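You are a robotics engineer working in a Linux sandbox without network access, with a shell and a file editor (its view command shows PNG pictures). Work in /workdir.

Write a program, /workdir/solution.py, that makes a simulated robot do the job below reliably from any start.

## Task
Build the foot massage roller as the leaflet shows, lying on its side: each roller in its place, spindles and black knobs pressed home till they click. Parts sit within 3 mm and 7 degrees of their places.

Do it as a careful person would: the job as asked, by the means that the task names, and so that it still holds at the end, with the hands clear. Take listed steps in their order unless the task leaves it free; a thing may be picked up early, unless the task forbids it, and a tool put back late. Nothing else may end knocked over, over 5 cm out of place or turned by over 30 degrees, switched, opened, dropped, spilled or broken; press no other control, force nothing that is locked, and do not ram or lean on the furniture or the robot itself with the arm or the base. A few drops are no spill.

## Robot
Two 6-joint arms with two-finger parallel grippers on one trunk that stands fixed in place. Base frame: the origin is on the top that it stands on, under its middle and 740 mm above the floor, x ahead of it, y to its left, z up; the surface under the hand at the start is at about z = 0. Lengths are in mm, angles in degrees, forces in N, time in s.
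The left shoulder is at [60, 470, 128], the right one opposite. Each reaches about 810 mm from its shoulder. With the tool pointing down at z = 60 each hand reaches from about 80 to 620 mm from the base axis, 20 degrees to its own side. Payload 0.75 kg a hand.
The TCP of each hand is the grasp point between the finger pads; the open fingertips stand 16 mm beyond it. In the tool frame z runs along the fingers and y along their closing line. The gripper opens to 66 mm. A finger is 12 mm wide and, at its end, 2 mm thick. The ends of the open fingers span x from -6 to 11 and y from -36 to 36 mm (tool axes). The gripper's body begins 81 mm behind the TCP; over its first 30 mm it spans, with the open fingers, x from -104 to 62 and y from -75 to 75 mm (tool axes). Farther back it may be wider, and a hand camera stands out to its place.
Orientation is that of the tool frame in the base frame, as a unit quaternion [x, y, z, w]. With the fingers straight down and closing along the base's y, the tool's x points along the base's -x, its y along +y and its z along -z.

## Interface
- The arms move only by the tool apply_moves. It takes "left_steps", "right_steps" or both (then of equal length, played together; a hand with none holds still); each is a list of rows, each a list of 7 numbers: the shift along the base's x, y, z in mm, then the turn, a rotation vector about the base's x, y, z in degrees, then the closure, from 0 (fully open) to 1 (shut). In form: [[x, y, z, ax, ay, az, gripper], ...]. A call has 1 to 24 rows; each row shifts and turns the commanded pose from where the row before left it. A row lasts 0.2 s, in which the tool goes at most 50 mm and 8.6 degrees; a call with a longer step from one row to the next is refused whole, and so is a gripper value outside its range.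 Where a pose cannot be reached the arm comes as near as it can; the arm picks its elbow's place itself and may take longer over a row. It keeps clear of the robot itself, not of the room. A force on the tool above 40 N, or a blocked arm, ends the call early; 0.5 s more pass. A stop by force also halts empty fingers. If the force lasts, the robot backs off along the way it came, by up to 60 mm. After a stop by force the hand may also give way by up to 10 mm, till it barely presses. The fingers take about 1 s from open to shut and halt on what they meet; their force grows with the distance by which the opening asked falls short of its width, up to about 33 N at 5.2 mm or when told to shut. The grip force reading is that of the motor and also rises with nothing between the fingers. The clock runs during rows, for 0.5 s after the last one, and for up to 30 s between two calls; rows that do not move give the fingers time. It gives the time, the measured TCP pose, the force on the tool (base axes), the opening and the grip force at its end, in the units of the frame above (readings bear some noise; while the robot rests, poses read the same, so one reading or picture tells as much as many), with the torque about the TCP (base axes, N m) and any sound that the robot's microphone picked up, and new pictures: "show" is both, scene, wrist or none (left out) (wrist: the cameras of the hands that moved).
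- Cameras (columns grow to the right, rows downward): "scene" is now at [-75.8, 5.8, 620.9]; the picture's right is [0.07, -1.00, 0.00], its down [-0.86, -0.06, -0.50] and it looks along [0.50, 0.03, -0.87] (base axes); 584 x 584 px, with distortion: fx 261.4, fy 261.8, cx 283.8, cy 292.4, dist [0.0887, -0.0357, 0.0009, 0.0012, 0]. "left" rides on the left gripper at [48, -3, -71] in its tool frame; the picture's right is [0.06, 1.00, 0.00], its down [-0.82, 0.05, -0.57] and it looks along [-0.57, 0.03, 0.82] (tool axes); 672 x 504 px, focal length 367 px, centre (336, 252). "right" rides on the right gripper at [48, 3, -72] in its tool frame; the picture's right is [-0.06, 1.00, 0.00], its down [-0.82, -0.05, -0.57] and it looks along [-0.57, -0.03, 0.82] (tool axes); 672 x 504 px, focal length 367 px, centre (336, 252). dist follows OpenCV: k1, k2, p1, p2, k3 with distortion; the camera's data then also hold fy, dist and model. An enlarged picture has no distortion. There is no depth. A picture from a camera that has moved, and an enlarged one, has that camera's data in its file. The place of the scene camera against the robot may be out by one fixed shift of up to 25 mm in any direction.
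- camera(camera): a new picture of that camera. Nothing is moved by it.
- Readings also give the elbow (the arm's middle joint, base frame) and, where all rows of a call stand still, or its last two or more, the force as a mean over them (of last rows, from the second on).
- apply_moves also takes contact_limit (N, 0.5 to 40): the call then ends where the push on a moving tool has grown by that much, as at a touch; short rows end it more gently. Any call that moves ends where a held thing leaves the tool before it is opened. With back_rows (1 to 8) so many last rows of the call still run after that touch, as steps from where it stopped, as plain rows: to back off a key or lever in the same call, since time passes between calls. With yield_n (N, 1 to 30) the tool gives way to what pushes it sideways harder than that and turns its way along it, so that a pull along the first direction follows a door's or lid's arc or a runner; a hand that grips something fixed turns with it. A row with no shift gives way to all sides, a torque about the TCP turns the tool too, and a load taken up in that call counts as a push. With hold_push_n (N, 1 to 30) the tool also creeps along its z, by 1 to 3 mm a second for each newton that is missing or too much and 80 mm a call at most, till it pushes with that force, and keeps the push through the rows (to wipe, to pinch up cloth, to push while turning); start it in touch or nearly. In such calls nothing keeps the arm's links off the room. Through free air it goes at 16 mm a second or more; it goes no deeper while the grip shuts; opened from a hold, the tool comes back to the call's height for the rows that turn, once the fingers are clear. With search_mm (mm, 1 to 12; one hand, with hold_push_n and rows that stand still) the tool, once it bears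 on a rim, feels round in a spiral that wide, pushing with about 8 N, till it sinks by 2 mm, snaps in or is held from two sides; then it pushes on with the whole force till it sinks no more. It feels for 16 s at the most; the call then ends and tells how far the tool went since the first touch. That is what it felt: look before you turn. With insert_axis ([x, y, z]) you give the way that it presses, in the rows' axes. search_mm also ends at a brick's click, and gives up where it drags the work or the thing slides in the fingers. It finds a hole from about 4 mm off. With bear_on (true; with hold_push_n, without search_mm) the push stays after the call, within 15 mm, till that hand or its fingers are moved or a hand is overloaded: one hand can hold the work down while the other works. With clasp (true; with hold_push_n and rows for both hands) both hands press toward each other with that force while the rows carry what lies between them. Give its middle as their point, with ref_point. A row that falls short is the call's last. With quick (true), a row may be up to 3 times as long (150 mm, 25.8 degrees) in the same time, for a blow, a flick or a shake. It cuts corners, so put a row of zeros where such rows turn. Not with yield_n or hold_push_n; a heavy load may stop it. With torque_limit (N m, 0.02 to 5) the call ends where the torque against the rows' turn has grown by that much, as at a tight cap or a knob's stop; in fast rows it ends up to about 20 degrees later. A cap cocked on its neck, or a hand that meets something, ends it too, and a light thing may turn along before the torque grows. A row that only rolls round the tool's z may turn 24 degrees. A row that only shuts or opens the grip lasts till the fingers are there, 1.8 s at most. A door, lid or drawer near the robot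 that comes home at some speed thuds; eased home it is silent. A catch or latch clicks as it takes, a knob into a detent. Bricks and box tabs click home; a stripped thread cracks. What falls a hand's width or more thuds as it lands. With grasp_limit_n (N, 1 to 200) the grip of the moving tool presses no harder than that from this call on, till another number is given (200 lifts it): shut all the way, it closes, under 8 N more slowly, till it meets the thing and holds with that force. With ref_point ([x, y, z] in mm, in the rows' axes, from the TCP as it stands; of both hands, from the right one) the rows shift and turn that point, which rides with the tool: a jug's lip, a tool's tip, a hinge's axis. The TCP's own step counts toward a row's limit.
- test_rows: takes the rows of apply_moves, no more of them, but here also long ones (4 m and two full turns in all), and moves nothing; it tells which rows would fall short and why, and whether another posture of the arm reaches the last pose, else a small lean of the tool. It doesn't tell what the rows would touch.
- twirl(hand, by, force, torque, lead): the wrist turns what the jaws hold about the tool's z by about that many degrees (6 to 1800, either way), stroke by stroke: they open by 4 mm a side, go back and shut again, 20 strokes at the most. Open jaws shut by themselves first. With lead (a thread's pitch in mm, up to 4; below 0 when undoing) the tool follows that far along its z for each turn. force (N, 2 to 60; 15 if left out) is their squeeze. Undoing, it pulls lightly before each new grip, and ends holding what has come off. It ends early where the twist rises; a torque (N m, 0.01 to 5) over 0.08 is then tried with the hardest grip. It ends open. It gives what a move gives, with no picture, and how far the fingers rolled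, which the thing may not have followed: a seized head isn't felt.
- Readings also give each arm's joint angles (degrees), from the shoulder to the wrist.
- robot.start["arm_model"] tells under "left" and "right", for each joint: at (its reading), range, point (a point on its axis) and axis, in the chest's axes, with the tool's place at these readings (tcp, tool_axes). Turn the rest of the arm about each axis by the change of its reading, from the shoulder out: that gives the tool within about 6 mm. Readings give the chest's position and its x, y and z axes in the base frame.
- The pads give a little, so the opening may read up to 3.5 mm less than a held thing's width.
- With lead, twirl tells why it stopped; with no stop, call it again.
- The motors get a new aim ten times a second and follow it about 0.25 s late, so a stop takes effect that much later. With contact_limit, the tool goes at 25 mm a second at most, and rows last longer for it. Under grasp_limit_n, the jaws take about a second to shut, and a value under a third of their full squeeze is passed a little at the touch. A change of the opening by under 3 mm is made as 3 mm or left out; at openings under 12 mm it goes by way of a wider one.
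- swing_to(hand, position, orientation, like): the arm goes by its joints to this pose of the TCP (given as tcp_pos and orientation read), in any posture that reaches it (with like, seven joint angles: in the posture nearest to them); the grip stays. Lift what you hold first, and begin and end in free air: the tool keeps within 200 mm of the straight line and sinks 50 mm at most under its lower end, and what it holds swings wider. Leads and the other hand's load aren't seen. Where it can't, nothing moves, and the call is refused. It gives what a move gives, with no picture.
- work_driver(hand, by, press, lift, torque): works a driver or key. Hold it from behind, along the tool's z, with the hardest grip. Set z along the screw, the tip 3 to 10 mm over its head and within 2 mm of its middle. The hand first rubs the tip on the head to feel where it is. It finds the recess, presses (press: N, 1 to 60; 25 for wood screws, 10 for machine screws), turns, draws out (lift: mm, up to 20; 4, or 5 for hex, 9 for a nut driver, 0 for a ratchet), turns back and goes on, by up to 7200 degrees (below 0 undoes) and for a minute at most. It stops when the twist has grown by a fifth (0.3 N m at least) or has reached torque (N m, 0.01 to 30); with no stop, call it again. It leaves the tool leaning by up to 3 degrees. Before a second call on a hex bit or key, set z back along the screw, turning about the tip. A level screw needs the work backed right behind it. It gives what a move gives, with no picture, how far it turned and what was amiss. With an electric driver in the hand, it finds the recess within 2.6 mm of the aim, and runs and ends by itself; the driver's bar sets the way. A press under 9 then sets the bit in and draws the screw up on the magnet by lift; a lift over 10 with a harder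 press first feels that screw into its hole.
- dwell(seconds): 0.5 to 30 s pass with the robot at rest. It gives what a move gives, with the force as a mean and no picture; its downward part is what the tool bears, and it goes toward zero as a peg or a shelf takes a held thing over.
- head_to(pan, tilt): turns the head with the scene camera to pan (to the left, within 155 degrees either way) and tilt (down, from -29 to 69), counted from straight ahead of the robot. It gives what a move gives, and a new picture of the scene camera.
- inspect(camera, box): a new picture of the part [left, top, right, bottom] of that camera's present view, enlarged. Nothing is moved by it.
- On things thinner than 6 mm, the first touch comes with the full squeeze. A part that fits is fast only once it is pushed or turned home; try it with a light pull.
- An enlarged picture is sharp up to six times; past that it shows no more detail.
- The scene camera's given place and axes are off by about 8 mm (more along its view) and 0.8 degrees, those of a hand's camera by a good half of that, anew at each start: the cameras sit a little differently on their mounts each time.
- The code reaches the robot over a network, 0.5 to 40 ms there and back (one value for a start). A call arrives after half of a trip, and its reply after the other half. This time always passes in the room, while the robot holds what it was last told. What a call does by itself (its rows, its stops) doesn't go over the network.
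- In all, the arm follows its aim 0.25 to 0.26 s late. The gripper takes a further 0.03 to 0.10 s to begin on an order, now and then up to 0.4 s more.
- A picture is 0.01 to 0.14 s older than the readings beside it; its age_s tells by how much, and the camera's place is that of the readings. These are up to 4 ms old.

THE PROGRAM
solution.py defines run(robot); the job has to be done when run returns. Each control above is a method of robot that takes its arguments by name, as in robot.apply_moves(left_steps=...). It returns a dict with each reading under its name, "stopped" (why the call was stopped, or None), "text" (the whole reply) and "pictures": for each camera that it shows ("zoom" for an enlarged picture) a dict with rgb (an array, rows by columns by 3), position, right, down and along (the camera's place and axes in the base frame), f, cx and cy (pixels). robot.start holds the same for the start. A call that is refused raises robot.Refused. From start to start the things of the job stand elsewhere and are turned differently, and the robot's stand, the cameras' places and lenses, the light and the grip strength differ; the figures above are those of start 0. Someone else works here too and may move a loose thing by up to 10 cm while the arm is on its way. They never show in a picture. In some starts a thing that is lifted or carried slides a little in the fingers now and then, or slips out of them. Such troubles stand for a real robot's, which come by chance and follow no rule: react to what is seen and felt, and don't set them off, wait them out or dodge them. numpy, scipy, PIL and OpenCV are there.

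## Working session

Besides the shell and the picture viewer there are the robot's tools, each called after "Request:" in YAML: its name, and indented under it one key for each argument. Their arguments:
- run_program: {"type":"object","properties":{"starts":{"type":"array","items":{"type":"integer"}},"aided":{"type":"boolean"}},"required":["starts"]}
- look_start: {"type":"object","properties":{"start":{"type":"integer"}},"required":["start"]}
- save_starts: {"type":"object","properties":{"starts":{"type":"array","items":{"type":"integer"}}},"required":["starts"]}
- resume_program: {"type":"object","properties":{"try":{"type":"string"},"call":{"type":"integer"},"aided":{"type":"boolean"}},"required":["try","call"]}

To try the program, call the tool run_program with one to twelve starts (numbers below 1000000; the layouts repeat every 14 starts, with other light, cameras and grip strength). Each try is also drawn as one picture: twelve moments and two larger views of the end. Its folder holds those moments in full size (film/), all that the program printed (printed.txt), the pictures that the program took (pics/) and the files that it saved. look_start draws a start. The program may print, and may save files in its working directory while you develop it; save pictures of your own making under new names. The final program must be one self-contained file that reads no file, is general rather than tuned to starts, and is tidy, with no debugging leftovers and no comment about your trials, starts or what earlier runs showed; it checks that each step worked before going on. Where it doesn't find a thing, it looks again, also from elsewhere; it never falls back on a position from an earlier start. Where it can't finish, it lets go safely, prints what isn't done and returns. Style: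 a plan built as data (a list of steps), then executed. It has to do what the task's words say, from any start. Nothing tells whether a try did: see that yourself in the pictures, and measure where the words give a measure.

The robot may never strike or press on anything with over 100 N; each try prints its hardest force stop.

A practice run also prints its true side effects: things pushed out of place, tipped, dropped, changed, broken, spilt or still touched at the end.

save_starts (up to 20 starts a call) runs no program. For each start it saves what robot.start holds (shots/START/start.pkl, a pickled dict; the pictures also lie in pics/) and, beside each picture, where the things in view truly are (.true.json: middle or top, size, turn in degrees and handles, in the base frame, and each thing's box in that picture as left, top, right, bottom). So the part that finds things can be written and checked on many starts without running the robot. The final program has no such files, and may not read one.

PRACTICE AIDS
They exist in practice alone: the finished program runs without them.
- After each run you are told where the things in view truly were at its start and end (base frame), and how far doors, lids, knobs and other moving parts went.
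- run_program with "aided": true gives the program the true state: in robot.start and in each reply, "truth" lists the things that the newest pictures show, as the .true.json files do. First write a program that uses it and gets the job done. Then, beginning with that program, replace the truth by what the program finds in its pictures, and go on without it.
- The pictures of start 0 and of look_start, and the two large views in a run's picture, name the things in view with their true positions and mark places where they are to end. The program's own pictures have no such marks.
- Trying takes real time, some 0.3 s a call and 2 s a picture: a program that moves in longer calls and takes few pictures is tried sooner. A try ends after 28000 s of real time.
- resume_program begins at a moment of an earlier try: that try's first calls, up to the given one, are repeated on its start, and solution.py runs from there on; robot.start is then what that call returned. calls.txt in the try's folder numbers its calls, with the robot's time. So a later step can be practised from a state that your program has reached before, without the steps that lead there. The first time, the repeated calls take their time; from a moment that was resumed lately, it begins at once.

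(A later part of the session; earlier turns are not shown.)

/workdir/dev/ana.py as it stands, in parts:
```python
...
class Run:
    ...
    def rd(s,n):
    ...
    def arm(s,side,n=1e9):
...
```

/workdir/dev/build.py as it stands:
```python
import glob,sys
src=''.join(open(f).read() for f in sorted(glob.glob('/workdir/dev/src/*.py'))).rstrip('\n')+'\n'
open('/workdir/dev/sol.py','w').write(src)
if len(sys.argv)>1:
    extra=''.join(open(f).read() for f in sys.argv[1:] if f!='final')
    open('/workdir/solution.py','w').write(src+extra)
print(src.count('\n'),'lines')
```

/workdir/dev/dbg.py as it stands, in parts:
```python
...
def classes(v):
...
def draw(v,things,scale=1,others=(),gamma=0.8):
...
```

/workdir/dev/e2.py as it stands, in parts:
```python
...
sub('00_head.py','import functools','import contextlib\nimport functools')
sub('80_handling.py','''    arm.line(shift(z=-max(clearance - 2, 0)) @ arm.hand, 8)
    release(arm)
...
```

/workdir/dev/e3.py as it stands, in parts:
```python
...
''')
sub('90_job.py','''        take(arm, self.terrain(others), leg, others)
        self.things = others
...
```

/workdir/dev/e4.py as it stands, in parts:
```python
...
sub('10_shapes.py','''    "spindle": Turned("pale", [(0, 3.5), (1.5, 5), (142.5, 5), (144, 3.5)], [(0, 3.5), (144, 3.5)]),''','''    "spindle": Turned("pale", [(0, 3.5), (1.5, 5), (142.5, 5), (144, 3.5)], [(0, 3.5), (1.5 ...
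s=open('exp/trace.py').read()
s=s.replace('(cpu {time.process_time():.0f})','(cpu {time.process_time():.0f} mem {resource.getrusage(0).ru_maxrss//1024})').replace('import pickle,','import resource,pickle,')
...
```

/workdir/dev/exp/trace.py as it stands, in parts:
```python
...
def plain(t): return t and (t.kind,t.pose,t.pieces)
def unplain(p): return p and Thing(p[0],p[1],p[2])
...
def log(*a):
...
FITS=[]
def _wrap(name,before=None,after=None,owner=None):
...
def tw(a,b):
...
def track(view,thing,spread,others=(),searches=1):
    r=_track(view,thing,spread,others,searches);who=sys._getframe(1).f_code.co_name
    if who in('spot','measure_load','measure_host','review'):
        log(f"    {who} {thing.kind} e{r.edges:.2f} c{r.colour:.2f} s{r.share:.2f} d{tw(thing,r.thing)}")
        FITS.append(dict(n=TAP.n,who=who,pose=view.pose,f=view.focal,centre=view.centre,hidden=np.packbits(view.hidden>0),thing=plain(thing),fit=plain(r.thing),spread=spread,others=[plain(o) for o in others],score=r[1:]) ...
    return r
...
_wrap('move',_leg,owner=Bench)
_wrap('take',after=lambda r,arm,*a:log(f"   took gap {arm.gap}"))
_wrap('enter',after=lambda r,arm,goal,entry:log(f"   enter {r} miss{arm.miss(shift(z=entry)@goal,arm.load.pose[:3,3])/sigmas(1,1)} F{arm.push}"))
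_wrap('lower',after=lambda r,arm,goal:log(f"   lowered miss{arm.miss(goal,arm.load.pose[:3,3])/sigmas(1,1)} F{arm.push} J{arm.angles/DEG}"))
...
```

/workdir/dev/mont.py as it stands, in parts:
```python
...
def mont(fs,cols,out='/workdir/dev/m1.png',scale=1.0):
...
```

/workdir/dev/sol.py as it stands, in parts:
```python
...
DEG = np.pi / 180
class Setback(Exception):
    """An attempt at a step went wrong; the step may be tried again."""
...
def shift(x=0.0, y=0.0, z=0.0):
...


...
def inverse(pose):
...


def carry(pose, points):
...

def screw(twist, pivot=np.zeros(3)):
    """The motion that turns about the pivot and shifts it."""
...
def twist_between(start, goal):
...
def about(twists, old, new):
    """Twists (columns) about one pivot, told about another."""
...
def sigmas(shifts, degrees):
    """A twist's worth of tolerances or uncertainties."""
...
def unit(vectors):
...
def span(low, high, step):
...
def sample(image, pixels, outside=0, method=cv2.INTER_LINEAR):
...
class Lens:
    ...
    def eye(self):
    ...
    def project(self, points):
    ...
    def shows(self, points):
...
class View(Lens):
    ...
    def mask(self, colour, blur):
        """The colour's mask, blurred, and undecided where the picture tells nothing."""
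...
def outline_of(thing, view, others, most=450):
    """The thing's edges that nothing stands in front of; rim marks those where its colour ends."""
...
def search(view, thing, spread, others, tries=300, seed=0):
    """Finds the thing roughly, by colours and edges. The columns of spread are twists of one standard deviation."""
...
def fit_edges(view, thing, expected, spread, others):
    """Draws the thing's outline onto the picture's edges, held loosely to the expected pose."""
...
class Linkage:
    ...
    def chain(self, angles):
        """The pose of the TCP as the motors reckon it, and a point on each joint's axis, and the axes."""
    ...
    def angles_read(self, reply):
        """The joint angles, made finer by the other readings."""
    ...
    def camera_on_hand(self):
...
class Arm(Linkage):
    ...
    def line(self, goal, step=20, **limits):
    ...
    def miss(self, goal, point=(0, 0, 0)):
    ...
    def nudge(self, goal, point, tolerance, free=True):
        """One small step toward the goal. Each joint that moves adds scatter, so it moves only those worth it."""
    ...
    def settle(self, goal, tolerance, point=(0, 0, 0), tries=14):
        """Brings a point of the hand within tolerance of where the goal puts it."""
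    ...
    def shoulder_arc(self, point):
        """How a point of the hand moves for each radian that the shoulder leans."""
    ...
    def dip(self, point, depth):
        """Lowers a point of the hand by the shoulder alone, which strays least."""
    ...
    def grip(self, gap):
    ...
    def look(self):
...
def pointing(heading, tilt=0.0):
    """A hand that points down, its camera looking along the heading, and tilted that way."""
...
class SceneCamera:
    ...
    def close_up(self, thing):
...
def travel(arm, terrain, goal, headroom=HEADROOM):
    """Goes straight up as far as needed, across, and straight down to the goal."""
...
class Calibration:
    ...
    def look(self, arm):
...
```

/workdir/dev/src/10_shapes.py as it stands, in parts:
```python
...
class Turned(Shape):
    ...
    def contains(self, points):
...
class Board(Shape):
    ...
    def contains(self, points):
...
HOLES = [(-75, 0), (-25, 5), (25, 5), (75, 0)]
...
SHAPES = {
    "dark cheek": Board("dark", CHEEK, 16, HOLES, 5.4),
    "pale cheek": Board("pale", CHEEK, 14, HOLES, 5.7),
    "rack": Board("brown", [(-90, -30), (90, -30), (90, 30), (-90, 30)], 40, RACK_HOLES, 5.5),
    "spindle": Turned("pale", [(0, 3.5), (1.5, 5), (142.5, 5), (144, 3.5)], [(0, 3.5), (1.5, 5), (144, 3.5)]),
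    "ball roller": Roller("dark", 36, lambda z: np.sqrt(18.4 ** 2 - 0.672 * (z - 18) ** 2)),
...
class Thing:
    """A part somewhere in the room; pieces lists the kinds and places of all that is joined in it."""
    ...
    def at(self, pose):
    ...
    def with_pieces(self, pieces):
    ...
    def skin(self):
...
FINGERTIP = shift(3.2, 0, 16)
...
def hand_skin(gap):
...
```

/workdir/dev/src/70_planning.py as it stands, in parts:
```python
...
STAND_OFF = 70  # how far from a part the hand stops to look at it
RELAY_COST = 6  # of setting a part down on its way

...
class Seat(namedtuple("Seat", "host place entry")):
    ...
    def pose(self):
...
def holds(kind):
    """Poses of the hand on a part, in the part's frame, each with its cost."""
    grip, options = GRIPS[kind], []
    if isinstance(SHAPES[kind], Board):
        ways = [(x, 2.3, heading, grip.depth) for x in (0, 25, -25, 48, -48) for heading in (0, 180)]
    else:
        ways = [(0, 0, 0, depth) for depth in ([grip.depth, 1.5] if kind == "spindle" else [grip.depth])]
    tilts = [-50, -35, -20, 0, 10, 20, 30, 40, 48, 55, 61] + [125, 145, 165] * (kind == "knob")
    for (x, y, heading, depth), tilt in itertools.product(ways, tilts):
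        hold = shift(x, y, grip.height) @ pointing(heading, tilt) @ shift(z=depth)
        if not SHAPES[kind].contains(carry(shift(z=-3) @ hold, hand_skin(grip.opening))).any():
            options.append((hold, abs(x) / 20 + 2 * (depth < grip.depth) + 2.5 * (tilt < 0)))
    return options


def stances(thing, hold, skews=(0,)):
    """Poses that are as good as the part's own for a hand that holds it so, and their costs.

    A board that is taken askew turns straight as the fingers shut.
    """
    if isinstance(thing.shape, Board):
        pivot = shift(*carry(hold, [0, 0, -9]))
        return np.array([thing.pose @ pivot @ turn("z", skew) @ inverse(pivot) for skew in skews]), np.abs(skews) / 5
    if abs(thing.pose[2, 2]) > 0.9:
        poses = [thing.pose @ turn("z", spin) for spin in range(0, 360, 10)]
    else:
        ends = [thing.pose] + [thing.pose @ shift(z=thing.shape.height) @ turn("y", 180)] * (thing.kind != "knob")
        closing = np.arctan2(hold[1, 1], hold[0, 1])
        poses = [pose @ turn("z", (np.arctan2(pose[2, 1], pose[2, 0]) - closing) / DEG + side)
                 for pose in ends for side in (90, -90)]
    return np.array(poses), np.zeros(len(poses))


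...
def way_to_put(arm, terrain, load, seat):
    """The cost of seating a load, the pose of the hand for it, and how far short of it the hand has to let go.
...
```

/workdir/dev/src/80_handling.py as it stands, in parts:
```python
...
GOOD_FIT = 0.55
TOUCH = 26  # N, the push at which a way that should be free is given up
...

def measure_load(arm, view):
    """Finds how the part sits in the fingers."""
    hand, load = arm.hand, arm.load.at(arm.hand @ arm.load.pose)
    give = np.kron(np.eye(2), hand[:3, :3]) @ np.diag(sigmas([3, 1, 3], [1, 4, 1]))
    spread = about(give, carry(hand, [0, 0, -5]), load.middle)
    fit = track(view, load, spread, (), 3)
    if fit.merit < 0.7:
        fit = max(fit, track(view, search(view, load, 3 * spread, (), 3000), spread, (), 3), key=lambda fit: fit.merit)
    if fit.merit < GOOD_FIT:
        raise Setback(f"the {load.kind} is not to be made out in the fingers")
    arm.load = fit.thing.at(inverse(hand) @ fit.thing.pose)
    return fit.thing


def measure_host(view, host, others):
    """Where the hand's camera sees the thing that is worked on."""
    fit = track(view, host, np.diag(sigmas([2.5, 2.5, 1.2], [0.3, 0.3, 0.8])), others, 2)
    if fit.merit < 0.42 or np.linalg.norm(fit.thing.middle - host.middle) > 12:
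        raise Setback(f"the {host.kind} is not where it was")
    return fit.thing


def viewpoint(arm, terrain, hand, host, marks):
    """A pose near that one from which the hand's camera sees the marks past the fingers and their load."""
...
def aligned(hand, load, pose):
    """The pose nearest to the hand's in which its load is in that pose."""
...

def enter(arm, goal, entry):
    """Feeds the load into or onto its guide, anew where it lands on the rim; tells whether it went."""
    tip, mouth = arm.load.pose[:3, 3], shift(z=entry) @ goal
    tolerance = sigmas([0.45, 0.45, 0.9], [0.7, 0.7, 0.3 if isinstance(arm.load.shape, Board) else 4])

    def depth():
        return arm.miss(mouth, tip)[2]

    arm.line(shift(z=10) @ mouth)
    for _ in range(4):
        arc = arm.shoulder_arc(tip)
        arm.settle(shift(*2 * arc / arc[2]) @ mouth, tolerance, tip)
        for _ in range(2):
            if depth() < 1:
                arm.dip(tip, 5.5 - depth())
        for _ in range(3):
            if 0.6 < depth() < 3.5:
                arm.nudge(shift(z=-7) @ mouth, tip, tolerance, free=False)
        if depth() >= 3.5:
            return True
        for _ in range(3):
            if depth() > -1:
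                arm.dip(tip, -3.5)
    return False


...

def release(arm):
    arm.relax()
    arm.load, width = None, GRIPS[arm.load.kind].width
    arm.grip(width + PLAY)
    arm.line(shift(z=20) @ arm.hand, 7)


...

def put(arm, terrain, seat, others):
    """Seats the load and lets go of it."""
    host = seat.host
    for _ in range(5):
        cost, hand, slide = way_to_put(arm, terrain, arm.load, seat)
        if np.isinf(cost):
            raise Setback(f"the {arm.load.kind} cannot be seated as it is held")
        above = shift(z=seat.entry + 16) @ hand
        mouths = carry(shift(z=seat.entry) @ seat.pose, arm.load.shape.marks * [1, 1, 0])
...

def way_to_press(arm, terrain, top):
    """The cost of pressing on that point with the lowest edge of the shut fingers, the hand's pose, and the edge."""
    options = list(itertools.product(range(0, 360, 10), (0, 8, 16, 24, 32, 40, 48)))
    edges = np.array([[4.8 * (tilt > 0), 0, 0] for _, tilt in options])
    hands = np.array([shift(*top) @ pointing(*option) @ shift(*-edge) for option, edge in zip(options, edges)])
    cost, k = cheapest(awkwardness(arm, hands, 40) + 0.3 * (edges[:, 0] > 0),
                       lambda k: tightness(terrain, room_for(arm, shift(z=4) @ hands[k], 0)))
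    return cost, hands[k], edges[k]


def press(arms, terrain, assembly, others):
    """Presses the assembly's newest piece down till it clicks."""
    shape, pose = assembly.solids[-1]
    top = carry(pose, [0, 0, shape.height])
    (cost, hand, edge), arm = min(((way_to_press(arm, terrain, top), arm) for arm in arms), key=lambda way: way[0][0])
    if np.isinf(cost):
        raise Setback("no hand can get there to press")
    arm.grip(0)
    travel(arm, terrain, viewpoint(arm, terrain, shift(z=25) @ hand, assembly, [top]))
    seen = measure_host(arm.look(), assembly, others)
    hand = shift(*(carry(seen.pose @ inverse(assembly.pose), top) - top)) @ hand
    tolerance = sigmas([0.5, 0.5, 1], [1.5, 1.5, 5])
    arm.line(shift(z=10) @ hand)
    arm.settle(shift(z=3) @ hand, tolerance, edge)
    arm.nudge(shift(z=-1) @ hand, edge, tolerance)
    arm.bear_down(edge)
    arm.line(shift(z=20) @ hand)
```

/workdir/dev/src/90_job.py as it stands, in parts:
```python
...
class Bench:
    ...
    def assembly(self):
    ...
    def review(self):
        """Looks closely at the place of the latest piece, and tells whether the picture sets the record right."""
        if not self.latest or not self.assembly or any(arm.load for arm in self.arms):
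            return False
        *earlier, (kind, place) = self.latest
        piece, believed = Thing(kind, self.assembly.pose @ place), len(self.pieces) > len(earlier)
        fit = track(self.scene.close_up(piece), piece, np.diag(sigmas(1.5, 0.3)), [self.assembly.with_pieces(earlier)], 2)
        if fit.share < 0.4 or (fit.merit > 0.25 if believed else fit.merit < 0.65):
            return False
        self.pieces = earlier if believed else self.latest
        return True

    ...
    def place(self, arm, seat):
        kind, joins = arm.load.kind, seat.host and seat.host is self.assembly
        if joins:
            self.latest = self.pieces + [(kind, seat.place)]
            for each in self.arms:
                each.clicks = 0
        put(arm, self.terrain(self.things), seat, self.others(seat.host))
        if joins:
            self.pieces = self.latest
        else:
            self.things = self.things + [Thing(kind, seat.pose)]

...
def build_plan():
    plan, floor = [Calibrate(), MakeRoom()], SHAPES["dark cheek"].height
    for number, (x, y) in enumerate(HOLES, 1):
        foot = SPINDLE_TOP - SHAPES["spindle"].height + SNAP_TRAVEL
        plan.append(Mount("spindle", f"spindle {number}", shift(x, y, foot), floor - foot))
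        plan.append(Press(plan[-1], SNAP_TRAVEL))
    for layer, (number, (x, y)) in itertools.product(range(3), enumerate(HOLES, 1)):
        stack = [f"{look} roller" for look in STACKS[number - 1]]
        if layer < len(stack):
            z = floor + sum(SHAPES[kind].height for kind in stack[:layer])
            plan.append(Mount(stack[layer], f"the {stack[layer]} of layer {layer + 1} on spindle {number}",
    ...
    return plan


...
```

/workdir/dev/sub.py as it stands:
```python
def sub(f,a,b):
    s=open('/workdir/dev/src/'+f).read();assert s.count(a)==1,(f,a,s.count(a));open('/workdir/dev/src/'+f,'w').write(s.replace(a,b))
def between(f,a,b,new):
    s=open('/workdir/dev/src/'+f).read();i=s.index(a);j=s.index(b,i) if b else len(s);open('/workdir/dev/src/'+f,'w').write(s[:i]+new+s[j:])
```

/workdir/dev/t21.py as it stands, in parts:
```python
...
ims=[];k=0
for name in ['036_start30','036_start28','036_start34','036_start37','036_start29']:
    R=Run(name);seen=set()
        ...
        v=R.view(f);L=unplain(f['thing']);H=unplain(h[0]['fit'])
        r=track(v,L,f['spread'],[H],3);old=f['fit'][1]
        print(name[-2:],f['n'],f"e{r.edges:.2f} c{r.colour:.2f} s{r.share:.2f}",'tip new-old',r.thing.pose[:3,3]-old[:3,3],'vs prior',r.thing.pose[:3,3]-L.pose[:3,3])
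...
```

View /workdir/dev/m1.png

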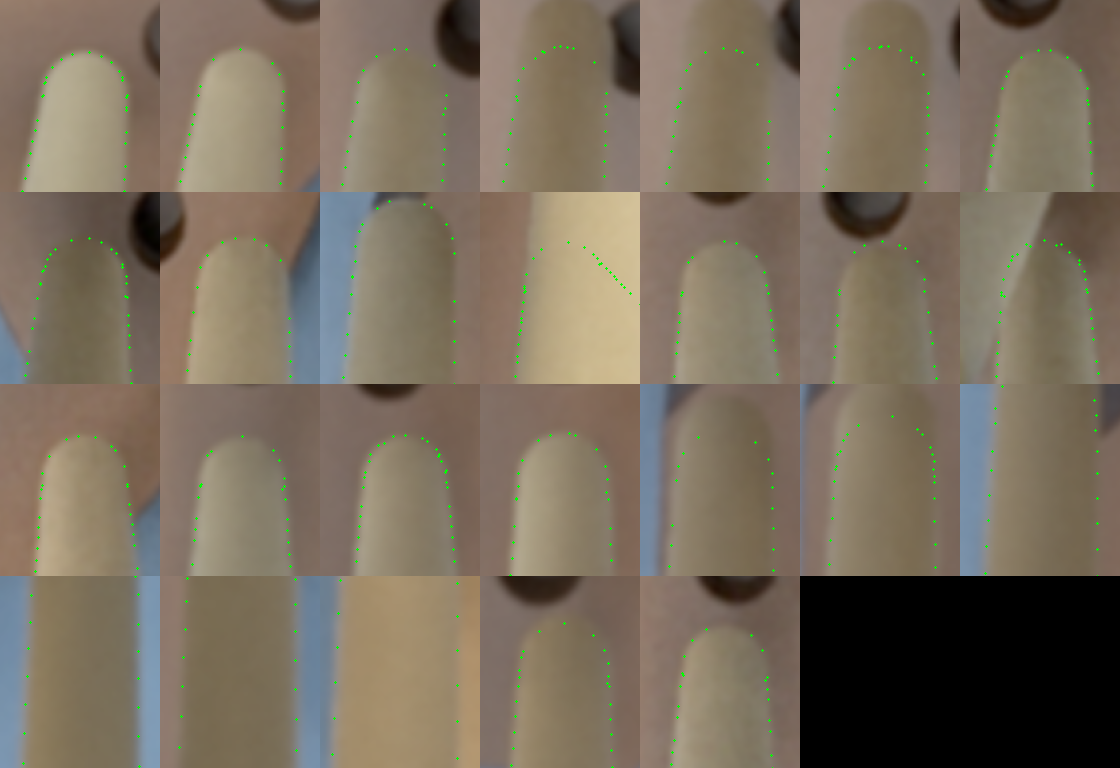

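```bash
cd /workdir/dev; cat > e5.py <<'EOF'
from sub import *
between('80_handling.py','def measure_load(','def measure_host(','''def measure_load(arm, view, others):
    """Finds how the part sits in the fingers, in which it may have slid or swung."""
    hand, load = arm.hand, arm.load.at(arm.hand @ arm.load.pose)
    give = np.kron(np.eye(2), hand[:3, :3]) @ np.diag(sigmas([3, 1, 3], [1, 4, 1]))
    spread = about(give, carry(hand, [0, 0, -5]), load.middle)
    fit = track(view, load, spread, others, 3)
    if fit.merit < 0.7:
        far = track(view, search(view, load, 2.5 * spread, others, 3000), spread, others, 3)
        fit = far if far.edges > fit.edges + 0.1 and far.merit > fit.merit else fit
    if load.kind == "spindle":
        ends = carry(fit.thing.pose, [[0, 0, 0], [0, 0, load.shape.height]])
        near = min(ends, key=lambda end: np.linalg.norm(end - view.eye))
        swung = [fit.thing.at(screw(np.r_[0, 0, 0, hand[:3, 1] * angle * DEG], near) @ fit.thing.pose) for angle in span(-5, 5, 1)]
        fit = max((fit_edges(view, guess, guess, spread, others) for guess in swung), key=lambda fit: fit.merit)
    if fit.merit < GOOD_FIT:
        raise Setback(f"the {load.kind} is not to be made out in the fingers")
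    arm.load = fit.thing.at(inverse(hand) @ fit.thing.pose)
    return fit.thing


def measure_piece(view, host, kind, place):
    """The fit of a part that should be in its place on the host. Till it is pressed home, a spindle may lean."""
    piece, lean = Thing(kind, host.pose @ place), 3 if kind == "spindle" else 0.4
    spread = about(np.diag(sigmas([1.2, 1.2, 0.8], [lean, lean, 0.3])), carry(piece.pose, [0, 0, 5]), piece.middle)
    return track(view, piece, spread, [host], 3)


''')
sub('90_job.py','''        piece, believed = Thing(kind, self.assembly.pose @ place), len(self.pieces) > len(earlier)
        fit = track(self.scene.close_up(piece), piece, np.diag(sigmas(1.5, 0.3)), [self.assembly.with_pieces(earlier)], 2)
''','''        view = self.scene.close_up(Thing(kind, self.assembly.pose @ place))
        fit, believed = measure_piece(view, self.assembly.with_pieces(earlier), kind, place), len(self.pieces) > len(earlier)
''')
between('80_handling.py','def press(','    tolerance = sigmas([0.5','''def press(arms, terrain, assembly, others):
    """Presses the assembly's newest piece down till it clicks."""
    _, *earlier, (kind, place) = assembly.pieces
    top = carry(assembly.pose @ place, [0, 0, SHAPES[kind].height])
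    (cost, hand, edge), arm = min(((way_to_press(arm, terrain, top), arm) for arm in arms), key=lambda way: way[0][0])
    if np.isinf(cost):
        raise Setback("no hand can get there to press")
    arm.grip(0)
    travel(arm, terrain, viewpoint(arm, terrain, shift(z=25) @ hand, assembly, [top]))
    view = arm.look()
    host = measure_host(view, assembly.with_pieces(earlier), others + [Thing(kind, assembly.pose @ place)])
    fit = measure_piece(view, host, kind, place)
    if fit.merit < 0.42:
        raise Setback(f"the {kind} is not in its place")
    hand = shift(*(carry(fit.thing.pose, [0, 0, SHAPES[kind].height]) - top)) @ hand
''')
between('80_handling.py','def enter(','def release(','''def enter(arm, goal, entry, doubt):
    """Feeds the load into or onto its guide; tells whether it went.

    Where it lands on the rim, it is lifted and aimed anew, nearer to the camera or farther off by that doubt.
    """
    tip = arm.load.pose[:3, 3]
    tolerance = sigmas([0.45, 0.45, 0.9], [0.7, 0.7, 0.3 if isinstance(arm.load.shape, Board) else 4])
    ahead = unit((carry(goal, tip) - carry(goal, arm.camera_on_hand[:3, 3])) * [1, 1, 0])

    def depth():
        return arm.miss(mouth, tip)[2]

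    arm.line(shift(z=entry + 10) @ goal)
    for offset in (0, 0, doubt, -doubt):
        arc, mouth = arm.shoulder_arc(tip), shift(*offset * ahead) @ shift(z=entry) @ goal
        arm.settle(shift(*2 * arc / arc[2]) @ mouth, tolerance, tip)
        for _ in range(2):
            if depth() < 1:
                arm.dip(tip, 5.5 - depth())
        for _ in range(3):
            if 0.6 < depth() < 3.5:
                arm.nudge(shift(z=-7) @ mouth, tip, tolerance, free=False)
        if depth() >= 3.5:
            return True
        for _ in range(3):
            if depth() > -1:
                arm.dip(tip, -3.5)
    return False


def lower(arm, goal):
    """Lowers the load straight down; tells how far short of the goal it stays."""
    tip = arm.load.pose[:3, 3]
    while (left := -arm.miss(goal, tip)[2]) > 8:
        arm.line(shift(z=max(left - 35, 3)) @ goal, 8, contact_limit=TOUCH)
        if -arm.miss(goal, tip)[2] > left - 2:
            return left
    arm.settle(goal, sigmas(1, 1.5), tip, 3)
    return -arm.miss(goal, tip)[2]


''')
between('80_handling.py','def put(','def way_to_press(','''def insert(arm, seat, hand, slide, others, doubt):
    """Brings the load into its seat on the host, as far as the hand can go with it; tells whether that worked."""
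    if not enter(arm, aligned(hand, arm.load, seat.pose), seat.entry, doubt):
        return False
    mouth = carry(inverse(seat.pose), measure_load(arm, arm.look(), others + [seat.host]).pose[:3, 3])
    if np.linalg.norm(mouth[:2]) > 3 + doubt or mouth[2] > seat.entry - 1.5:
        return False
    short = lower(arm, shift(z=slide) @ aligned(hand, arm.load, seat.pose))
    return arm.clicks or short < max(3, seat.entry - slide - 20)


def put(arm, terrain, seat, others):
    """Seats the load and lets go of it."""
    for doubt in (1, 2, 3, 1, 2):
        cost, hand, slide = way_to_put(arm, terrain, arm.load, seat)
        if np.isinf(cost):
            raise Setback(f"the {arm.load.kind} cannot be seated as it is held")
        above, host = shift(z=seat.entry + 16) @ hand, seat.host
        mouths = carry(shift(z=seat.entry) @ seat.pose, arm.load.shape.marks * [1, 1, 0])
        travel(arm, terrain, viewpoint(arm, terrain, above, host, mouths) if host else shift(z=10) @ above)
        view = arm.look()
        load = measure_load(arm, view, others + [host] * bool(host))
        if host:
            seat = seat._replace(host=measure_host(view, host, others + [load]))
        goal = aligned(hand, arm.load, seat.pose)
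        if np.any(abs(twist_between(hand, goal)[3:]) > 5 * DEG):
            continue
        if insert(arm, seat, hand, slide, others, doubt) if host else lower(arm, goal) < 8:
            release(arm)
            return
        arm.line(shift(z=seat.entry + 16) @ aligned(arm.hand, arm.load, seat.pose), 8)
    raise Setback(f"the {arm.load.kind} does not go into its place")


''')
sub('90_job.py','''        if joins:
            self.latest = self.pieces + [(kind, seat.place)]
            for each in self.arms:
                each.clicks = 0
''','''        if joins:
            self.latest = self.pieces + [(kind, seat.place)]
        for each in self.arms:
            each.clicks = 0
''')
sub('90_job.py','''    for number, (x, y) in enumerate(HOLES, 1):
        foot =''','''    for number, (x, y) in reversed(list(enumerate(HOLES, 1))):
        foot =''')
between('70_planning.py','''    tilts = [-50,''','def stances(','''    tilts = [-50, -35, -20, 0, 10, 20, 30, 40, 48, 55, 61] + [125, 145, 165] * (kind == "knob")
    for (x, y, heading, depth), tilt in itertools.product(ways, tilts):
        height = min(grip.height, TIP_IN_VIEW / np.sin(max(tilt, 1) * DEG))
        hold = shift(x, y, height) @ pointing(heading, tilt) @ shift(z=depth)
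        if not SHAPES[kind].contains(carry(shift(z=-3) @ hold, hand_skin(grip.opening))).any():
            options.append((hold, abs(x) / 20 + 2 * (depth < grip.depth) + 2.5 * (tilt < 0)))
    return options


''')
sub('70_planning.py','RELAY_COST = 6 ','TIP_IN_VIEW = 31  # how far a held part may stand out sideways with its tip in the picture\nRELAY_COST = 6 ')
s=open('exp/trace.py').read()
s=s.replace("'review')","'measure_piece')").replace("lambda r,arm,goal,entry:","lambda r,arm,goal,entry,d:")
s=s.replace("_wrap('take',","""def _ml(r,arm,view,others):
    if r.kind=='spindle':
        f=FITS[-1];log(f"      swing {tw(unplain(f['fit']),r)} tip {r.pose[:3,3]}");FITS.append({**f,'fit':plain(r),'score':(2,2,1)})
_wrap('measure_load',after=_ml)
_wrap('take',""")
open('exp/trace.py','w').write(s)
EOF
python3 e5.py; python3 build.py; python3 - <<'EOF'
import re
s=open('/workdir/dev/t21.py').read()
s=s.replace("r=track(v,L,f['spread'],[H],3);","A=R.arm('left',f['n']);A.angles=A.angles_read(R.rd(f['n']));A.load=L.at(inverse(A.hand)@L.pose)\n        try: t=measure_load(A,v,[H])\n        except Setback: continue\n        r=fit_edges(v,t,t,f['spread'],[H]);")
open('/workdir/dev/t21.py','w').write(s)
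EOF
python3 t21.py
```

```text
1993 lines
30 124 e0.95 c0.92 s0.61 tip new-old [ 0.28 -0.08  0.11] vs prior [-1.77  0.25  0.56]
30 199 e0.91 c0.87 s0.57 tip new-old [ 0.22 -0.25  0.13] vs prior [-0.21  0.19  0.36]
30 242 e0.87 c0.65 s0.71 tip new-old [-0.1  -0.62 -0.08] vs prior [0.29 0.88 0.14]
30 289 e0.82 c0.65 s0.72 tip new-old [ 0.15  0.78 -0.01] vs prior [-0.34  1.89 -0.21]
30 343 e0.81 c0.70 s0.71 tip new-old [-0.07 -0.54 -0.24] vs prior [-0.01  0.55  0.08]
30 403 e0.83 c0.69 s0.73 tip new-old [ 0.04  0.1  -0.17] vs prior [ 1.49  3.7  -0.06]
28 118 e0.91 c0.88 s0.58 tip new-old [-0.02 -0.25  0.34] vs prior [0.32 0.71 0.53]
28 170 e0.87 c0.84 s0.62 tip new-old [-0.16 -0.32  0.11] vs prior [2.84 3.27 0.75]
28 220 e0.95 c0.92 s0.64 tip new-old [ 0.06 -0.24  0.1 ] vs prior [-0.57  0.35 -0.12]
28 270 e0.89 c0.78 s0.82 tip new-old [-0.02  0.09 -0.  ] vs prior [-0.39 -2.34  0.96]
28 286 e0.53 c0.70 s0.80 tip new-old [ -8.29 -33.2   -2.67] vs prior [ -8.46 -37.26  -2.27]
34 105 e0.96 c0.82 s0.56 tip new-old [ 0.01 -0.37  0.08] vs prior [0.31 1.09 0.86]
34 156 e0.92 c0.85 s0.58 tip new-old [-0.    0.07 -0.04] vs prior [-0.01  3.54  0.23]
34 196 e0.91 c0.82 s0.61 tip new-old [ 0.01 -0.13 -0.16] vs prior [-0.16  0.17 -0.53]
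34 234 e0.90 c0.83 s0.60 tip new-old [ 0.2  -0.2  -0.02] vs prior [ 0.32 -0.39 -0.44]
37 129 e0.88 c0.87 s0.57 tip new-old [ 0.06 -0.56  0.17] vs prior [ 0.28 -0.15  1.17]
37 174 e0.89 c0.68 s0.63 tip new-old [-0.01  0.04 -0.01] vs prior [-0.53  0.95 -0.  ]
37 224 e0.94 c0.89 s0.67 tip new-old [ 0.13 -0.49  0.09] vs prior [-1.22  2.56  1.19]
37 277 e0.86 c0.67 s0.83 tip new-old [-0.17  0.56  0.06] vs prior [-0.21  0.84  1.08]
37 332 e0.88 c0.69 s0.82 tip new-old [-0.61  3.85  0.26] vs prior [-1.17  7.62  0.58]
37 384 e0.95 c0.60 s0.79 tip new-old [ 0.02 -0.14  0.  ] vs prior [-0.84  5.62  0.25]
37 425 e0.95 c0.60 s0.75 tip new-old [0.02 0.16 0.02] vs prior [-0.28  4.42  0.05]
37 468 e0.95 c0.56 s0.70 tip new-old [ 0.01 -0.19 -0.07] vs prior [ 0.14  1.8  -0.78]
37 514 e0.94 c0.56 s0.68 tip new-old [-0.92  0.01  0.1 ] vs prior [-9.31  0.35  0.25]
37 542 e0.88 c0.78 s0.69 tip new-old [ 0.01 -0.1   0.4 ] vs prior [-0.44  4.63 -0.3 ]
29 119 e0.89 c0.68 s0.61 tip new-old [-0.04 -0.3   0.15] vs prior [-0.41  2.36 -0.38]
```

View /workdir/dev/m1.png

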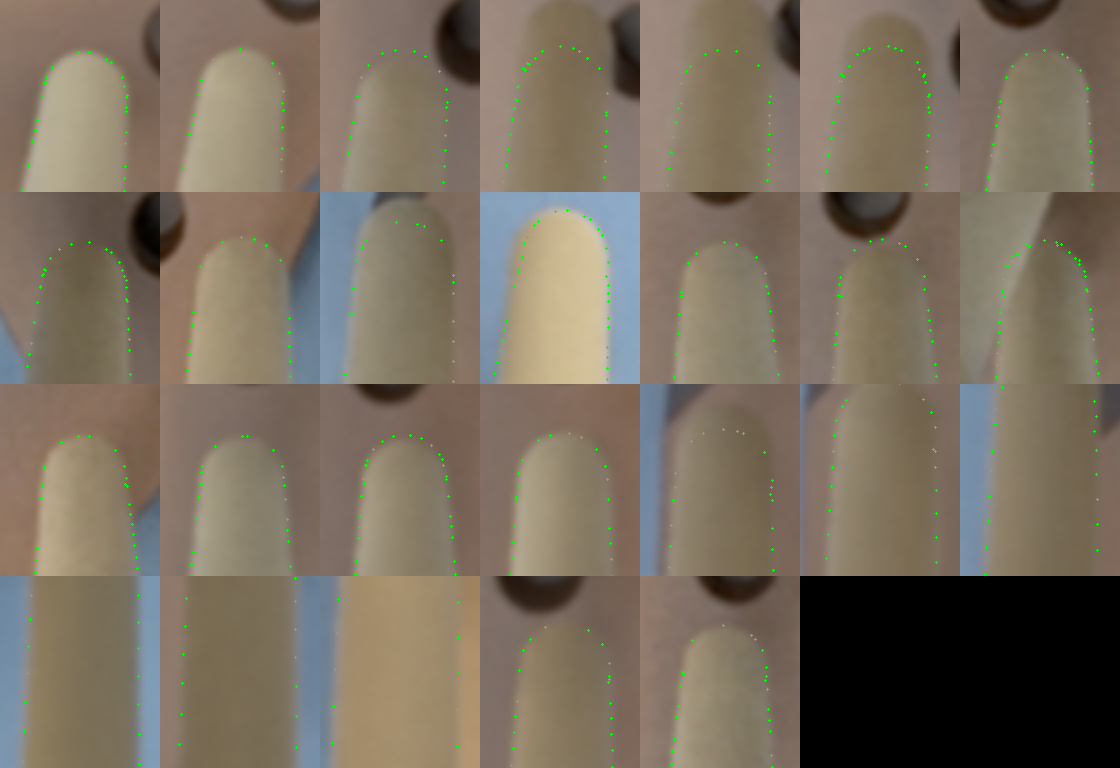

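```bash
cd /workdir/dev; cat > t22.py <<'EOF'
from ana import *
R=Run('036_start30');n=289
f=[f for f in R.fits if f['n']==n and 'load' in f['who']][0];v=R.view(f);L=unplain(f['fit']);H=unplain([g for g in R.fits if g['n']==n and 'host' in g['who']][0]['fit'])
A=R.arm('left',n);A.angles=A.angles_read(R.rd(n));hand=A.hand
near=carry(L.pose,[0,0,144])
print('in hand',(inverse(hand)@L.pose)[:3,3],carry(inverse(hand)@L.pose,[0,0,144]))
for a in span(-5,5,1):
    g=L.at(screw(np.r_[0,0,0,hand[:3,1]*a*DEG],near)@L.pose);r=fit_edges(v,g,g,f['spread'],[H])
    print(a,v.project(g.pose[None,:3,3])[0],v.project(r.thing.pose[None,:3,3])[0],r.thing.pose[:3,3],f"e{r.edges:.2f} c{r.colour:.2f}")
o=outline_of(L,v,[H]);print(len(o.points),(carry(inverse(L.pose),o.points)[:,2]<3).sum(),v.shows(o.points).sum())
im=draw(v,[],3,gamma=.7)
for u in v.project(o.points): cv2.circle(im,tuple(np.round((u+.5)*3-.5).astype(int)),1,(0,255,0),-1)
c=cv2.resize(classes(v),None,fx=3,fy=3)
mont([im[:1200,800:1150],c[:1200,800:1150]],2)
EOF
python3 t22.py
```

```text
in hand [18.71 -0.72 94.5 ] [ -5.94   0.11 -47.38]
-5.0 [322.12  93.58] [323.13  83.74] [197.24 -64.53  30.18] e0.61 c0.74
-4.0 [322.33  88.04] [322.63  68.69] [198.23 -57.99  30.13] e0.76 c0.69
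-3.0 [322.54  82.42] [322.69  67.74] [198.32 -57.62  30.04] e0.80 c0.67
-2.0 [322.74  76.72] [322.84  66.69] [198.47 -57.18  30.07] e0.82 c0.68
-1.0 [322.95  70.94] [323.19  62.67] [198.94 -55.53  30.07] e0.83 c0.66
0.0 [323.16  65.07] [323.19  63.08] [198.92 -55.66  30.21] e0.82 c0.65
1.0 [323.37  59.1 ] [324.61  51.66] [200.43 -51.02  30.58] e0.82 c0.55
2.0 [323.58  53.04] [324.65  51.9 ] [200.43 -51.12  30.57] e0.80 c0.57
3.0 [323.79  46.87] [324.63  51.72] [200.44 -51.04  30.6 ] e0.82 c0.57
4.0 [324.01  40.6 ] [324.69  51.86] [200.46 -51.1   30.63] e0.80 c0.57
5.0 [324.22  34.21] [324.66  51.88] [200.44 -51.09  30.65] e0.81 c0.57
126 9 89
```

View /workdir/dev/m1.png

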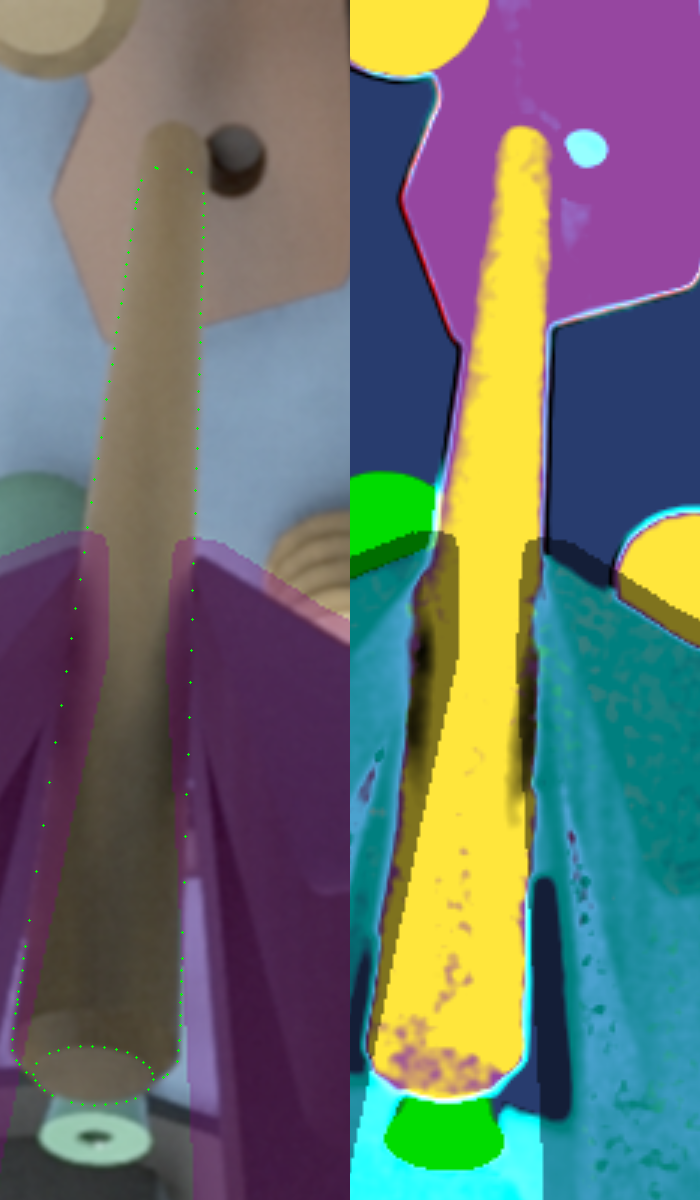

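```bash
cd /workdir/dev; cat > e6.py <<'EOF'
from sub import *
between('80_handling.py','''    if load.kind == "spindle":
        ends''','    if fit.merit < GOOD_FIT:','''    if load.kind == "spindle":
        fit = best_swing(view, fit.thing, hand[:3, 1], spread, others)
''')
sub('80_handling.py','def measure_load(','''def best_swing(view, spindle, axis, spread, others):
    """The fit of a spindle, swung about its near end till its far end lies where its colour ends."""
    near, far = sorted([0, spindle.shape.height], key=lambda z: np.linalg.norm(carry(spindle.pose, [0, 0, z]) - view.eye))

    def merit(fit):
        middle, tip = view.project(carry(fit.thing.pose, [spindle.shape.middle, [0, 0, far]]))
        ahead = unit(tip - middle)
        end = tip + ahead * ((view.project(fit.thing.skin[::7]) - tip) @ ahead).max()
        inside, outside = sample(view.mask("pale", 1), end + np.outer([-5, 4], ahead), 0.3)
        return fit.edges + 0.4 * (inside - outside)

    pivot = carry(spindle.pose, [0, 0, near])
    guesses = [spindle.at(screw(np.r_[0, 0, 0, axis * angle * DEG], pivot) @ spindle.pose) for angle in span(-5, 5, 1)]
    return max((fit_edges(view, guess, guess, spread, others) for guess in guesses), key=merit)


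def measure_load(''')
EOF
python3 e6.py; python3 build.py; python3 t21.py | awk '{print $1,$2,$3,$4}' | paste -sd' '
```

```text
2006 lines
30 124 e0.95 c0.92 30 199 e0.91 c0.87 30 242 e0.86 c0.69 30 289 e0.81 c0.56 30 343 e0.78 c0.59 30 403 e0.85 c0.63 28 118 e0.91 c0.88 28 170 e0.88 c0.84 28 220 e0.95 c0.92 28 270 e0.91 c0.78 28 286 e0.53 c0.70 34 105 e0.96 c0.82 34 156 e0.93 c0.87 34 196 e0.91 c0.82 34 234 e0.91 c0.83 37 129 e0.88 c0.87 37 174 e0.90 c0.68 37 224 e0.94 c0.89 37 277 e0.86 c0.64 37 332 e0.88 c0.69 37 384 e0.95 c0.60 37 425 e0.95 c0.60 37 468 e0.94 c0.55 37 514 e0.94 c0.56 37 542 e0.88 c0.77 29 119 e0.88 c0.68
```

View /workdir/dev/m1.png

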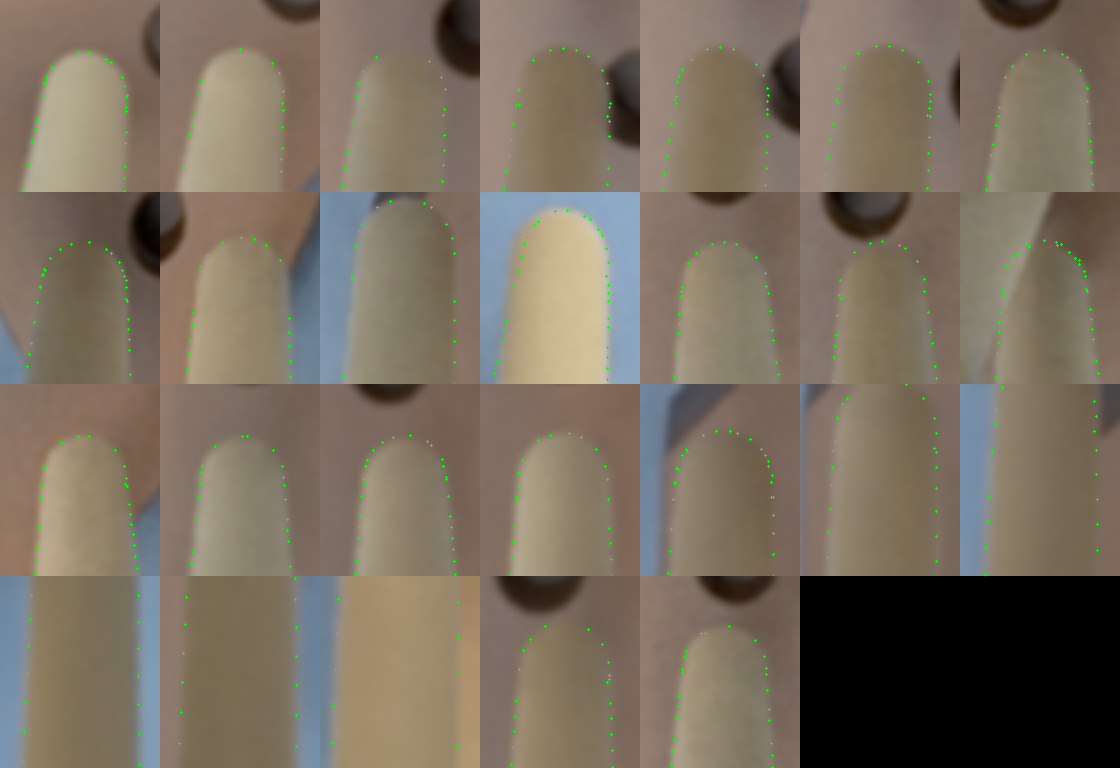

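```bash
cd /workdir/dev; cat > e7.py <<'EOF'
from sub import *
sub('70_planning.py','height = min(grip.height, TIP_IN_VIEW / np.sin(max(tilt, 1) * DEG))','height = min(grip.height, max(45, TIP_IN_VIEW / np.sin(max(tilt, 1) * DEG)))')
sub('70_planning.py','TIP_IN_VIEW = 31','TIP_IN_VIEW = 26')
between('80_handling.py','    mouth = carry(inverse(seat.pose)','    return arm.clicks or','''    off = measure_load(arm, arm.look(), others + [seat.host]).pose[:3, 3] - seat.pose[:3, 3]
    if np.linalg.norm(off[:2]) > 3 + doubt or off[2] > seat.entry - 1.5:
        return False
    short = lower(arm, shift(*off[:2], slide) @ aligned(hand, arm.load, seat.pose))
''')
EOF
python3 e7.py; cd ../runs; grep -n -B14 -A3 "SETBACK the fingers do not" 036_start37/trace.txt | grep -v "review\|survey" | cut -c1-150 | head -42;  grep -B8 -A8 "finds no way" 036_start37/trace.txt | cut -c1-150
```

```text
413- 841  1342      dip 6.6 [233.8 -56.4 144.4] F2.8
414- 841  1342    enter True miss[ 0.1  0.7  3.6  0.3 -1.2  0.7] F2.8
415- 842  1342     measure_load ball roller e0.93 c0.63 s0.83 d[-0. -0. -0.][-0.1  0.1  0. ]
416- 846  1350      settled[ 0.3 -0.5 -1.1 -0.1  0.2 -0.4] F4.1
417- 846  1350    lowered miss[ 0.3 -0.5 -1.1 -0.1  0.2 -0.4] F4.1 J[ 68.9  22.7  87.2  -3.1  68.2 -25.4]
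420- 855  1363 STEP the ball roller of layer 3 on spindle 1 (cpu 120)
421- 855  1363   move ball roller [ 35.9 324.3  18. ] left tilt30 J[-71.6  -8.1 148.3 -19.6  65.  151.3] -> dark cheek [219.4  93.1  87.9]
422- 860  1376     spot ball roller e0.88 c0.51 s1.00 d[-0.2  1.5 -1.3][-0.1 -0.1 -0. ]
423- 861  1380      settled[-0.1 -0.   0.7 -0.4 -0.2  0.7] F2.9
424- 862  1380     spot ball roller e0.89 c0.54 s1.00 d[0.2 0.3 0.5][-0.1 -0.1 -0. ]
425- 877  1394      settled[ -6.9   2.4 -13.   -0.7  -0.3   0.3] F1.7
426- 891  1407      settled[ -7.7   2.7 -15.3  -0.9  -0.3   0.4] F0.7
427: 891  1407   SETBACK the fingers do not get round the ball roller
430- 897  1418 STEP the ball roller of layer 3 on spindle 1 (cpu 122)
431- 897  1418   move ball roller [ 35.9 324.3  18. ] left tilt20 J[-72.7 -24.  158.  -22.2  53.3 117.5] -> dark cheek [219.4  93.2  87.9]
432- 902  1430     spot ball roller e0.88 c0.44 s1.00 d[-0.3  0.2 -1.4][-0. -0.  0.]
433- 917  1444      settled[-27.3  -8.8 -47.9  -3.6  -0.9 -10.1] F1.4
434- 918  1444     spot ball roller e0.90 c0.44 s1.00 d[-0.2  0.  -0.3][-0.  -0.1 -0. ]
435- 933  1459      settled[-36.  -20.5 -75.8  -6.3  -1.6 -11.5] F0.4
436- 947  1472      settled[-36.7 -20.9 -78.3  -6.4  -1.6 -11.5] F0.3
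437: 947  1472   SETBACK the fingers do not get round the ball roller
440- 953  1481 STEP the ball roller of layer 3 on spindle 1 (cpu 124)
441- 953  1481   move ball roller [ 35.9 324.3  18. ] left tilt30 J[-69.3  -9.5 149.8 -21.5  63.9 148.7] -> dark cheek [219.3  93.1  87.9]
442- 957  1493     spot ball roller e0.88 c0.52 s1.00 d[-0.4  1.1 -1.1][-0.1 -0.1  0. ]
443- 959  1497      settled[-0.3 -0.9 -1.  -0.6 -0.1  0.3] F0.5
444- 960  1497     spot ball roller e0.89 c0.53 s1.00 d[0.2 0.4 0.3][-0.1 -0.1 -0. ]
445- 975  1512      settled[-12.5   4.  -23.3  -0.5  -0.1   0. ] F1.6
446- 989  1525      settled[-13.2   4.1 -25.5  -0.6  -0.2   0.1] F1.5
447: 989  1525   SETBACK the fingers do not get round the ball roller
450- 995  1535 STEP the ball roller of layer 3 on spindle 1 (cpu 125)
 493   795      dip -3.5 [237.5 -56.9  15.8] F-3.7
 500   803      settled[ 0.5 -0.4  0.6 -0.6  0.3  0.2] F-0.1
 501   804      dip 6.9 [236.3 -58.7  15.6] F5.7
 502   805      dip 5.6 [236.4 -58.6  15.7] F6.0
 503   806      dip -3.5 [236.8 -58.1  15.5] F-2.5
 504   808      dip -3.5 [237.  -57.8  15.6] F-1.4
 505   809      dip -3.5 [236.6 -57.7  15.6] F-3.1
 505   809    enter False miss[-0.   0.3 -0.1 -0.6  0.4  0.2] F-3.1
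 506   810   SETBACK the left arm finds no way there
 511   818   survey 18 missing {} lying [] cheek [228.9  18.7  -0.1] pieces 3
 514   826     measure_load spindle e0.94 c0.63 s0.62 d[-2.6  0.1 -0.1][0.2 4.6 0.1]
 514   826     measure_host rack e0.91 c0.97 s0.58 d[-0.   0.6 -0.7][-0.   0.1  0.2]
 516   829      settled[ 0.   0.2  0.1  0.5 -0.5 -2.7] F3.4
 517   830      dip 7.4 [319.2 168.4  33.1] F3.3
 517   830    enter True miss[-0.2 -1.   6.2 -0.5 -0.9 -2.9] F3.3
 518   830     measure_load spindle e0.91 c0.65 s0.63 d[ 0.2 -0.1  0.1][-0.1  0.2  0. ]
 520   834      settled[-1.   0.  -1.  -0.  -0.1 -0.1] F4.9
```

```bash
cd /workdir/dev; cat > t23.py <<'EOF'
from ana import *
R=Run('036_start37');A=R.arm('left');A.errors=np.zeros(21)
for n in (861,870,877,891,917,933,947,959,975,989,1003,1006,1008):
    r=R.rd(n);q=A.angles_read(r);T,P,ax=A.chain(q);H=T@FINGERTIP
    S=carry(H,hand_skin(50));rad=np.hypot(*(S[:,:2]-A.shoulder[:2]).T)
    up=unit(P[2]-P[1]);t=np.clip((S-P[1])@up,0,305);du=np.linalg.norm(S-P[1]-t[:,None]*up,axis=1)
    ds=np.linalg.norm(S-P[1],axis=1);k=np.argmin(ds)
    print(n,q/DEG,f"rad {rad.min():.0f} z{S[np.argmin(rad),2]:.0f} upper {du.min():.0f} t{t[np.argmin(du)]:.0f} shoulder {ds.min():.0f}",hand_skin(50)[k],'wrist',P[3]-P[1])
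print(R.calls[877][3]['text'][:600])
EOF
python3 t23.py; grep -n "move ball roller \[ 35" ../runs/036_start37/trace.txt | tail -1
```

```text
861 [-68.81 -10.8  144.32 -16.91  72.65 150.78] rad 107 z131 upper 107 t4 shoulder 107 [-25. -77. -89.] wrist [  79.45 -204.97   99.25]
870 [-69.78  -9.79 146.22 -17.76  69.66 150.8 ] rad 101 z120 upper 101 t0 shoulder 101 [-25. -77. -89.] wrist [  74.13 -201.21   88.38]
877 [-69.77  -9.79 146.31 -17.76  69.75 150.8 ] rad 100 z120 upper 100 t0 shoulder 100 [-25. -77. -89.] wrist [  74.04 -200.88   88.05]
891 [-69.87  -9.68 146.35 -17.78  69.75 150.78] rad 100 z120 upper 100 t0 shoulder 100 [-25. -77. -89.] wrist [  73.69 -201.03   87.51]
917 [-57.4  -34.73 147.44 -15.94  78.18 111.19] rad 60 z181 upper 76 t22 shoulder 79 [  9.4 -77.  -89. ] wrist [  83.39 -130.39  164.66]
933 [-56.35 -34.99 147.69 -15.05  80.6  109.75] rad 54 z185 upper 72 t28 shoulder 76 [  8.83 -49.14 -46.93] wrist [  85.07 -127.8   164.18]
947 [-56.38 -35.02 147.77 -15.07  80.58 109.74] rad 54 z185 upper 71 t28 shoulder 75 [  8.83 -49.14 -46.93] wrist [  84.86 -127.62  163.85]
959 [-66.17 -12.81 145.84 -18.49  72.22 147.5 ] rad 96 z133 upper 96 t2 shoulder 96 [-25. -77. -89.] wrist [  85.18 -192.88  101.04]
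975 [-66.32 -12.82 146.42 -18.68  71.36 147.5 ] rad 95 z130 upper 95 t0 shoulder 95 [-25. -77. -89.] wrist [  83.83 -191.18   98.86]
989 [-66.43 -12.67 146.46 -18.75  71.37 147.48] rad 94 z130 upper 94 t0 shoulder 94 [-25. -77. -89.] wrist [  83.5  -191.44   98.17]
1003 [-67.82   0.35 144.09 -20.42  72.44 159.49] rad 105 z69 upper 100 t68 shoulder 114 [-25. -77. -89.] wrist [  89.03 -218.42   55.6 ]
1006 [-68.59  -3.19 143.08 -19.68  76.17 157.51] rad 106 z86 upper 102 t80 shoulder 112 [-31.41 -51.78 -64.53] wrist [  86.17 -219.76   73.43]
1008 [-50.78  -2.02 107.98 -38.3   62.13  80.49] rad 288 z349 upper 249 t264 shoulder 321 [  18.  -77. -117.] wrist [ 213.32 -261.36  219.41]
time_s: 1394.2
left_tcp_pos: [52.1, 326.3, 43.1]
left_orientation: [0.932, -0.254, -0.244, -0.087]
left_ft_force: [1.4, 0.8, 1.7]
left_moment: [-0.02, -0.03, -0.01]
left_finger_gap: 51.3
left_finger_force: 0.1
left_joint angles: [69.8, -9.7, 0.0, 146.3, 17.8, 69.7, -150.8]
left_elbow: [62.9, 463.0, 434.2]
left hand out of reach, approached as far as the arm can: row 1 (row 1: the arm would meet the robot's body; short by 9.0 mm and 1.0 degrees)
right_tcp_pos: [309.3, -452.2, 260.6]
right_orientation: [-0.023, 0.999, -0.025, 0.009]
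right_ft_force: [-0.8, 0.8, 1.2]
right_moment: [-0.04, 0.02, -0
451: 995  1535   move ball roller [ 35.9 324.3  18. ] left tilt40 J[-68.3   0.9 143.8 -20.6  71.8 159.5] -> dark cheek [219.4  93.1  87.9]
```

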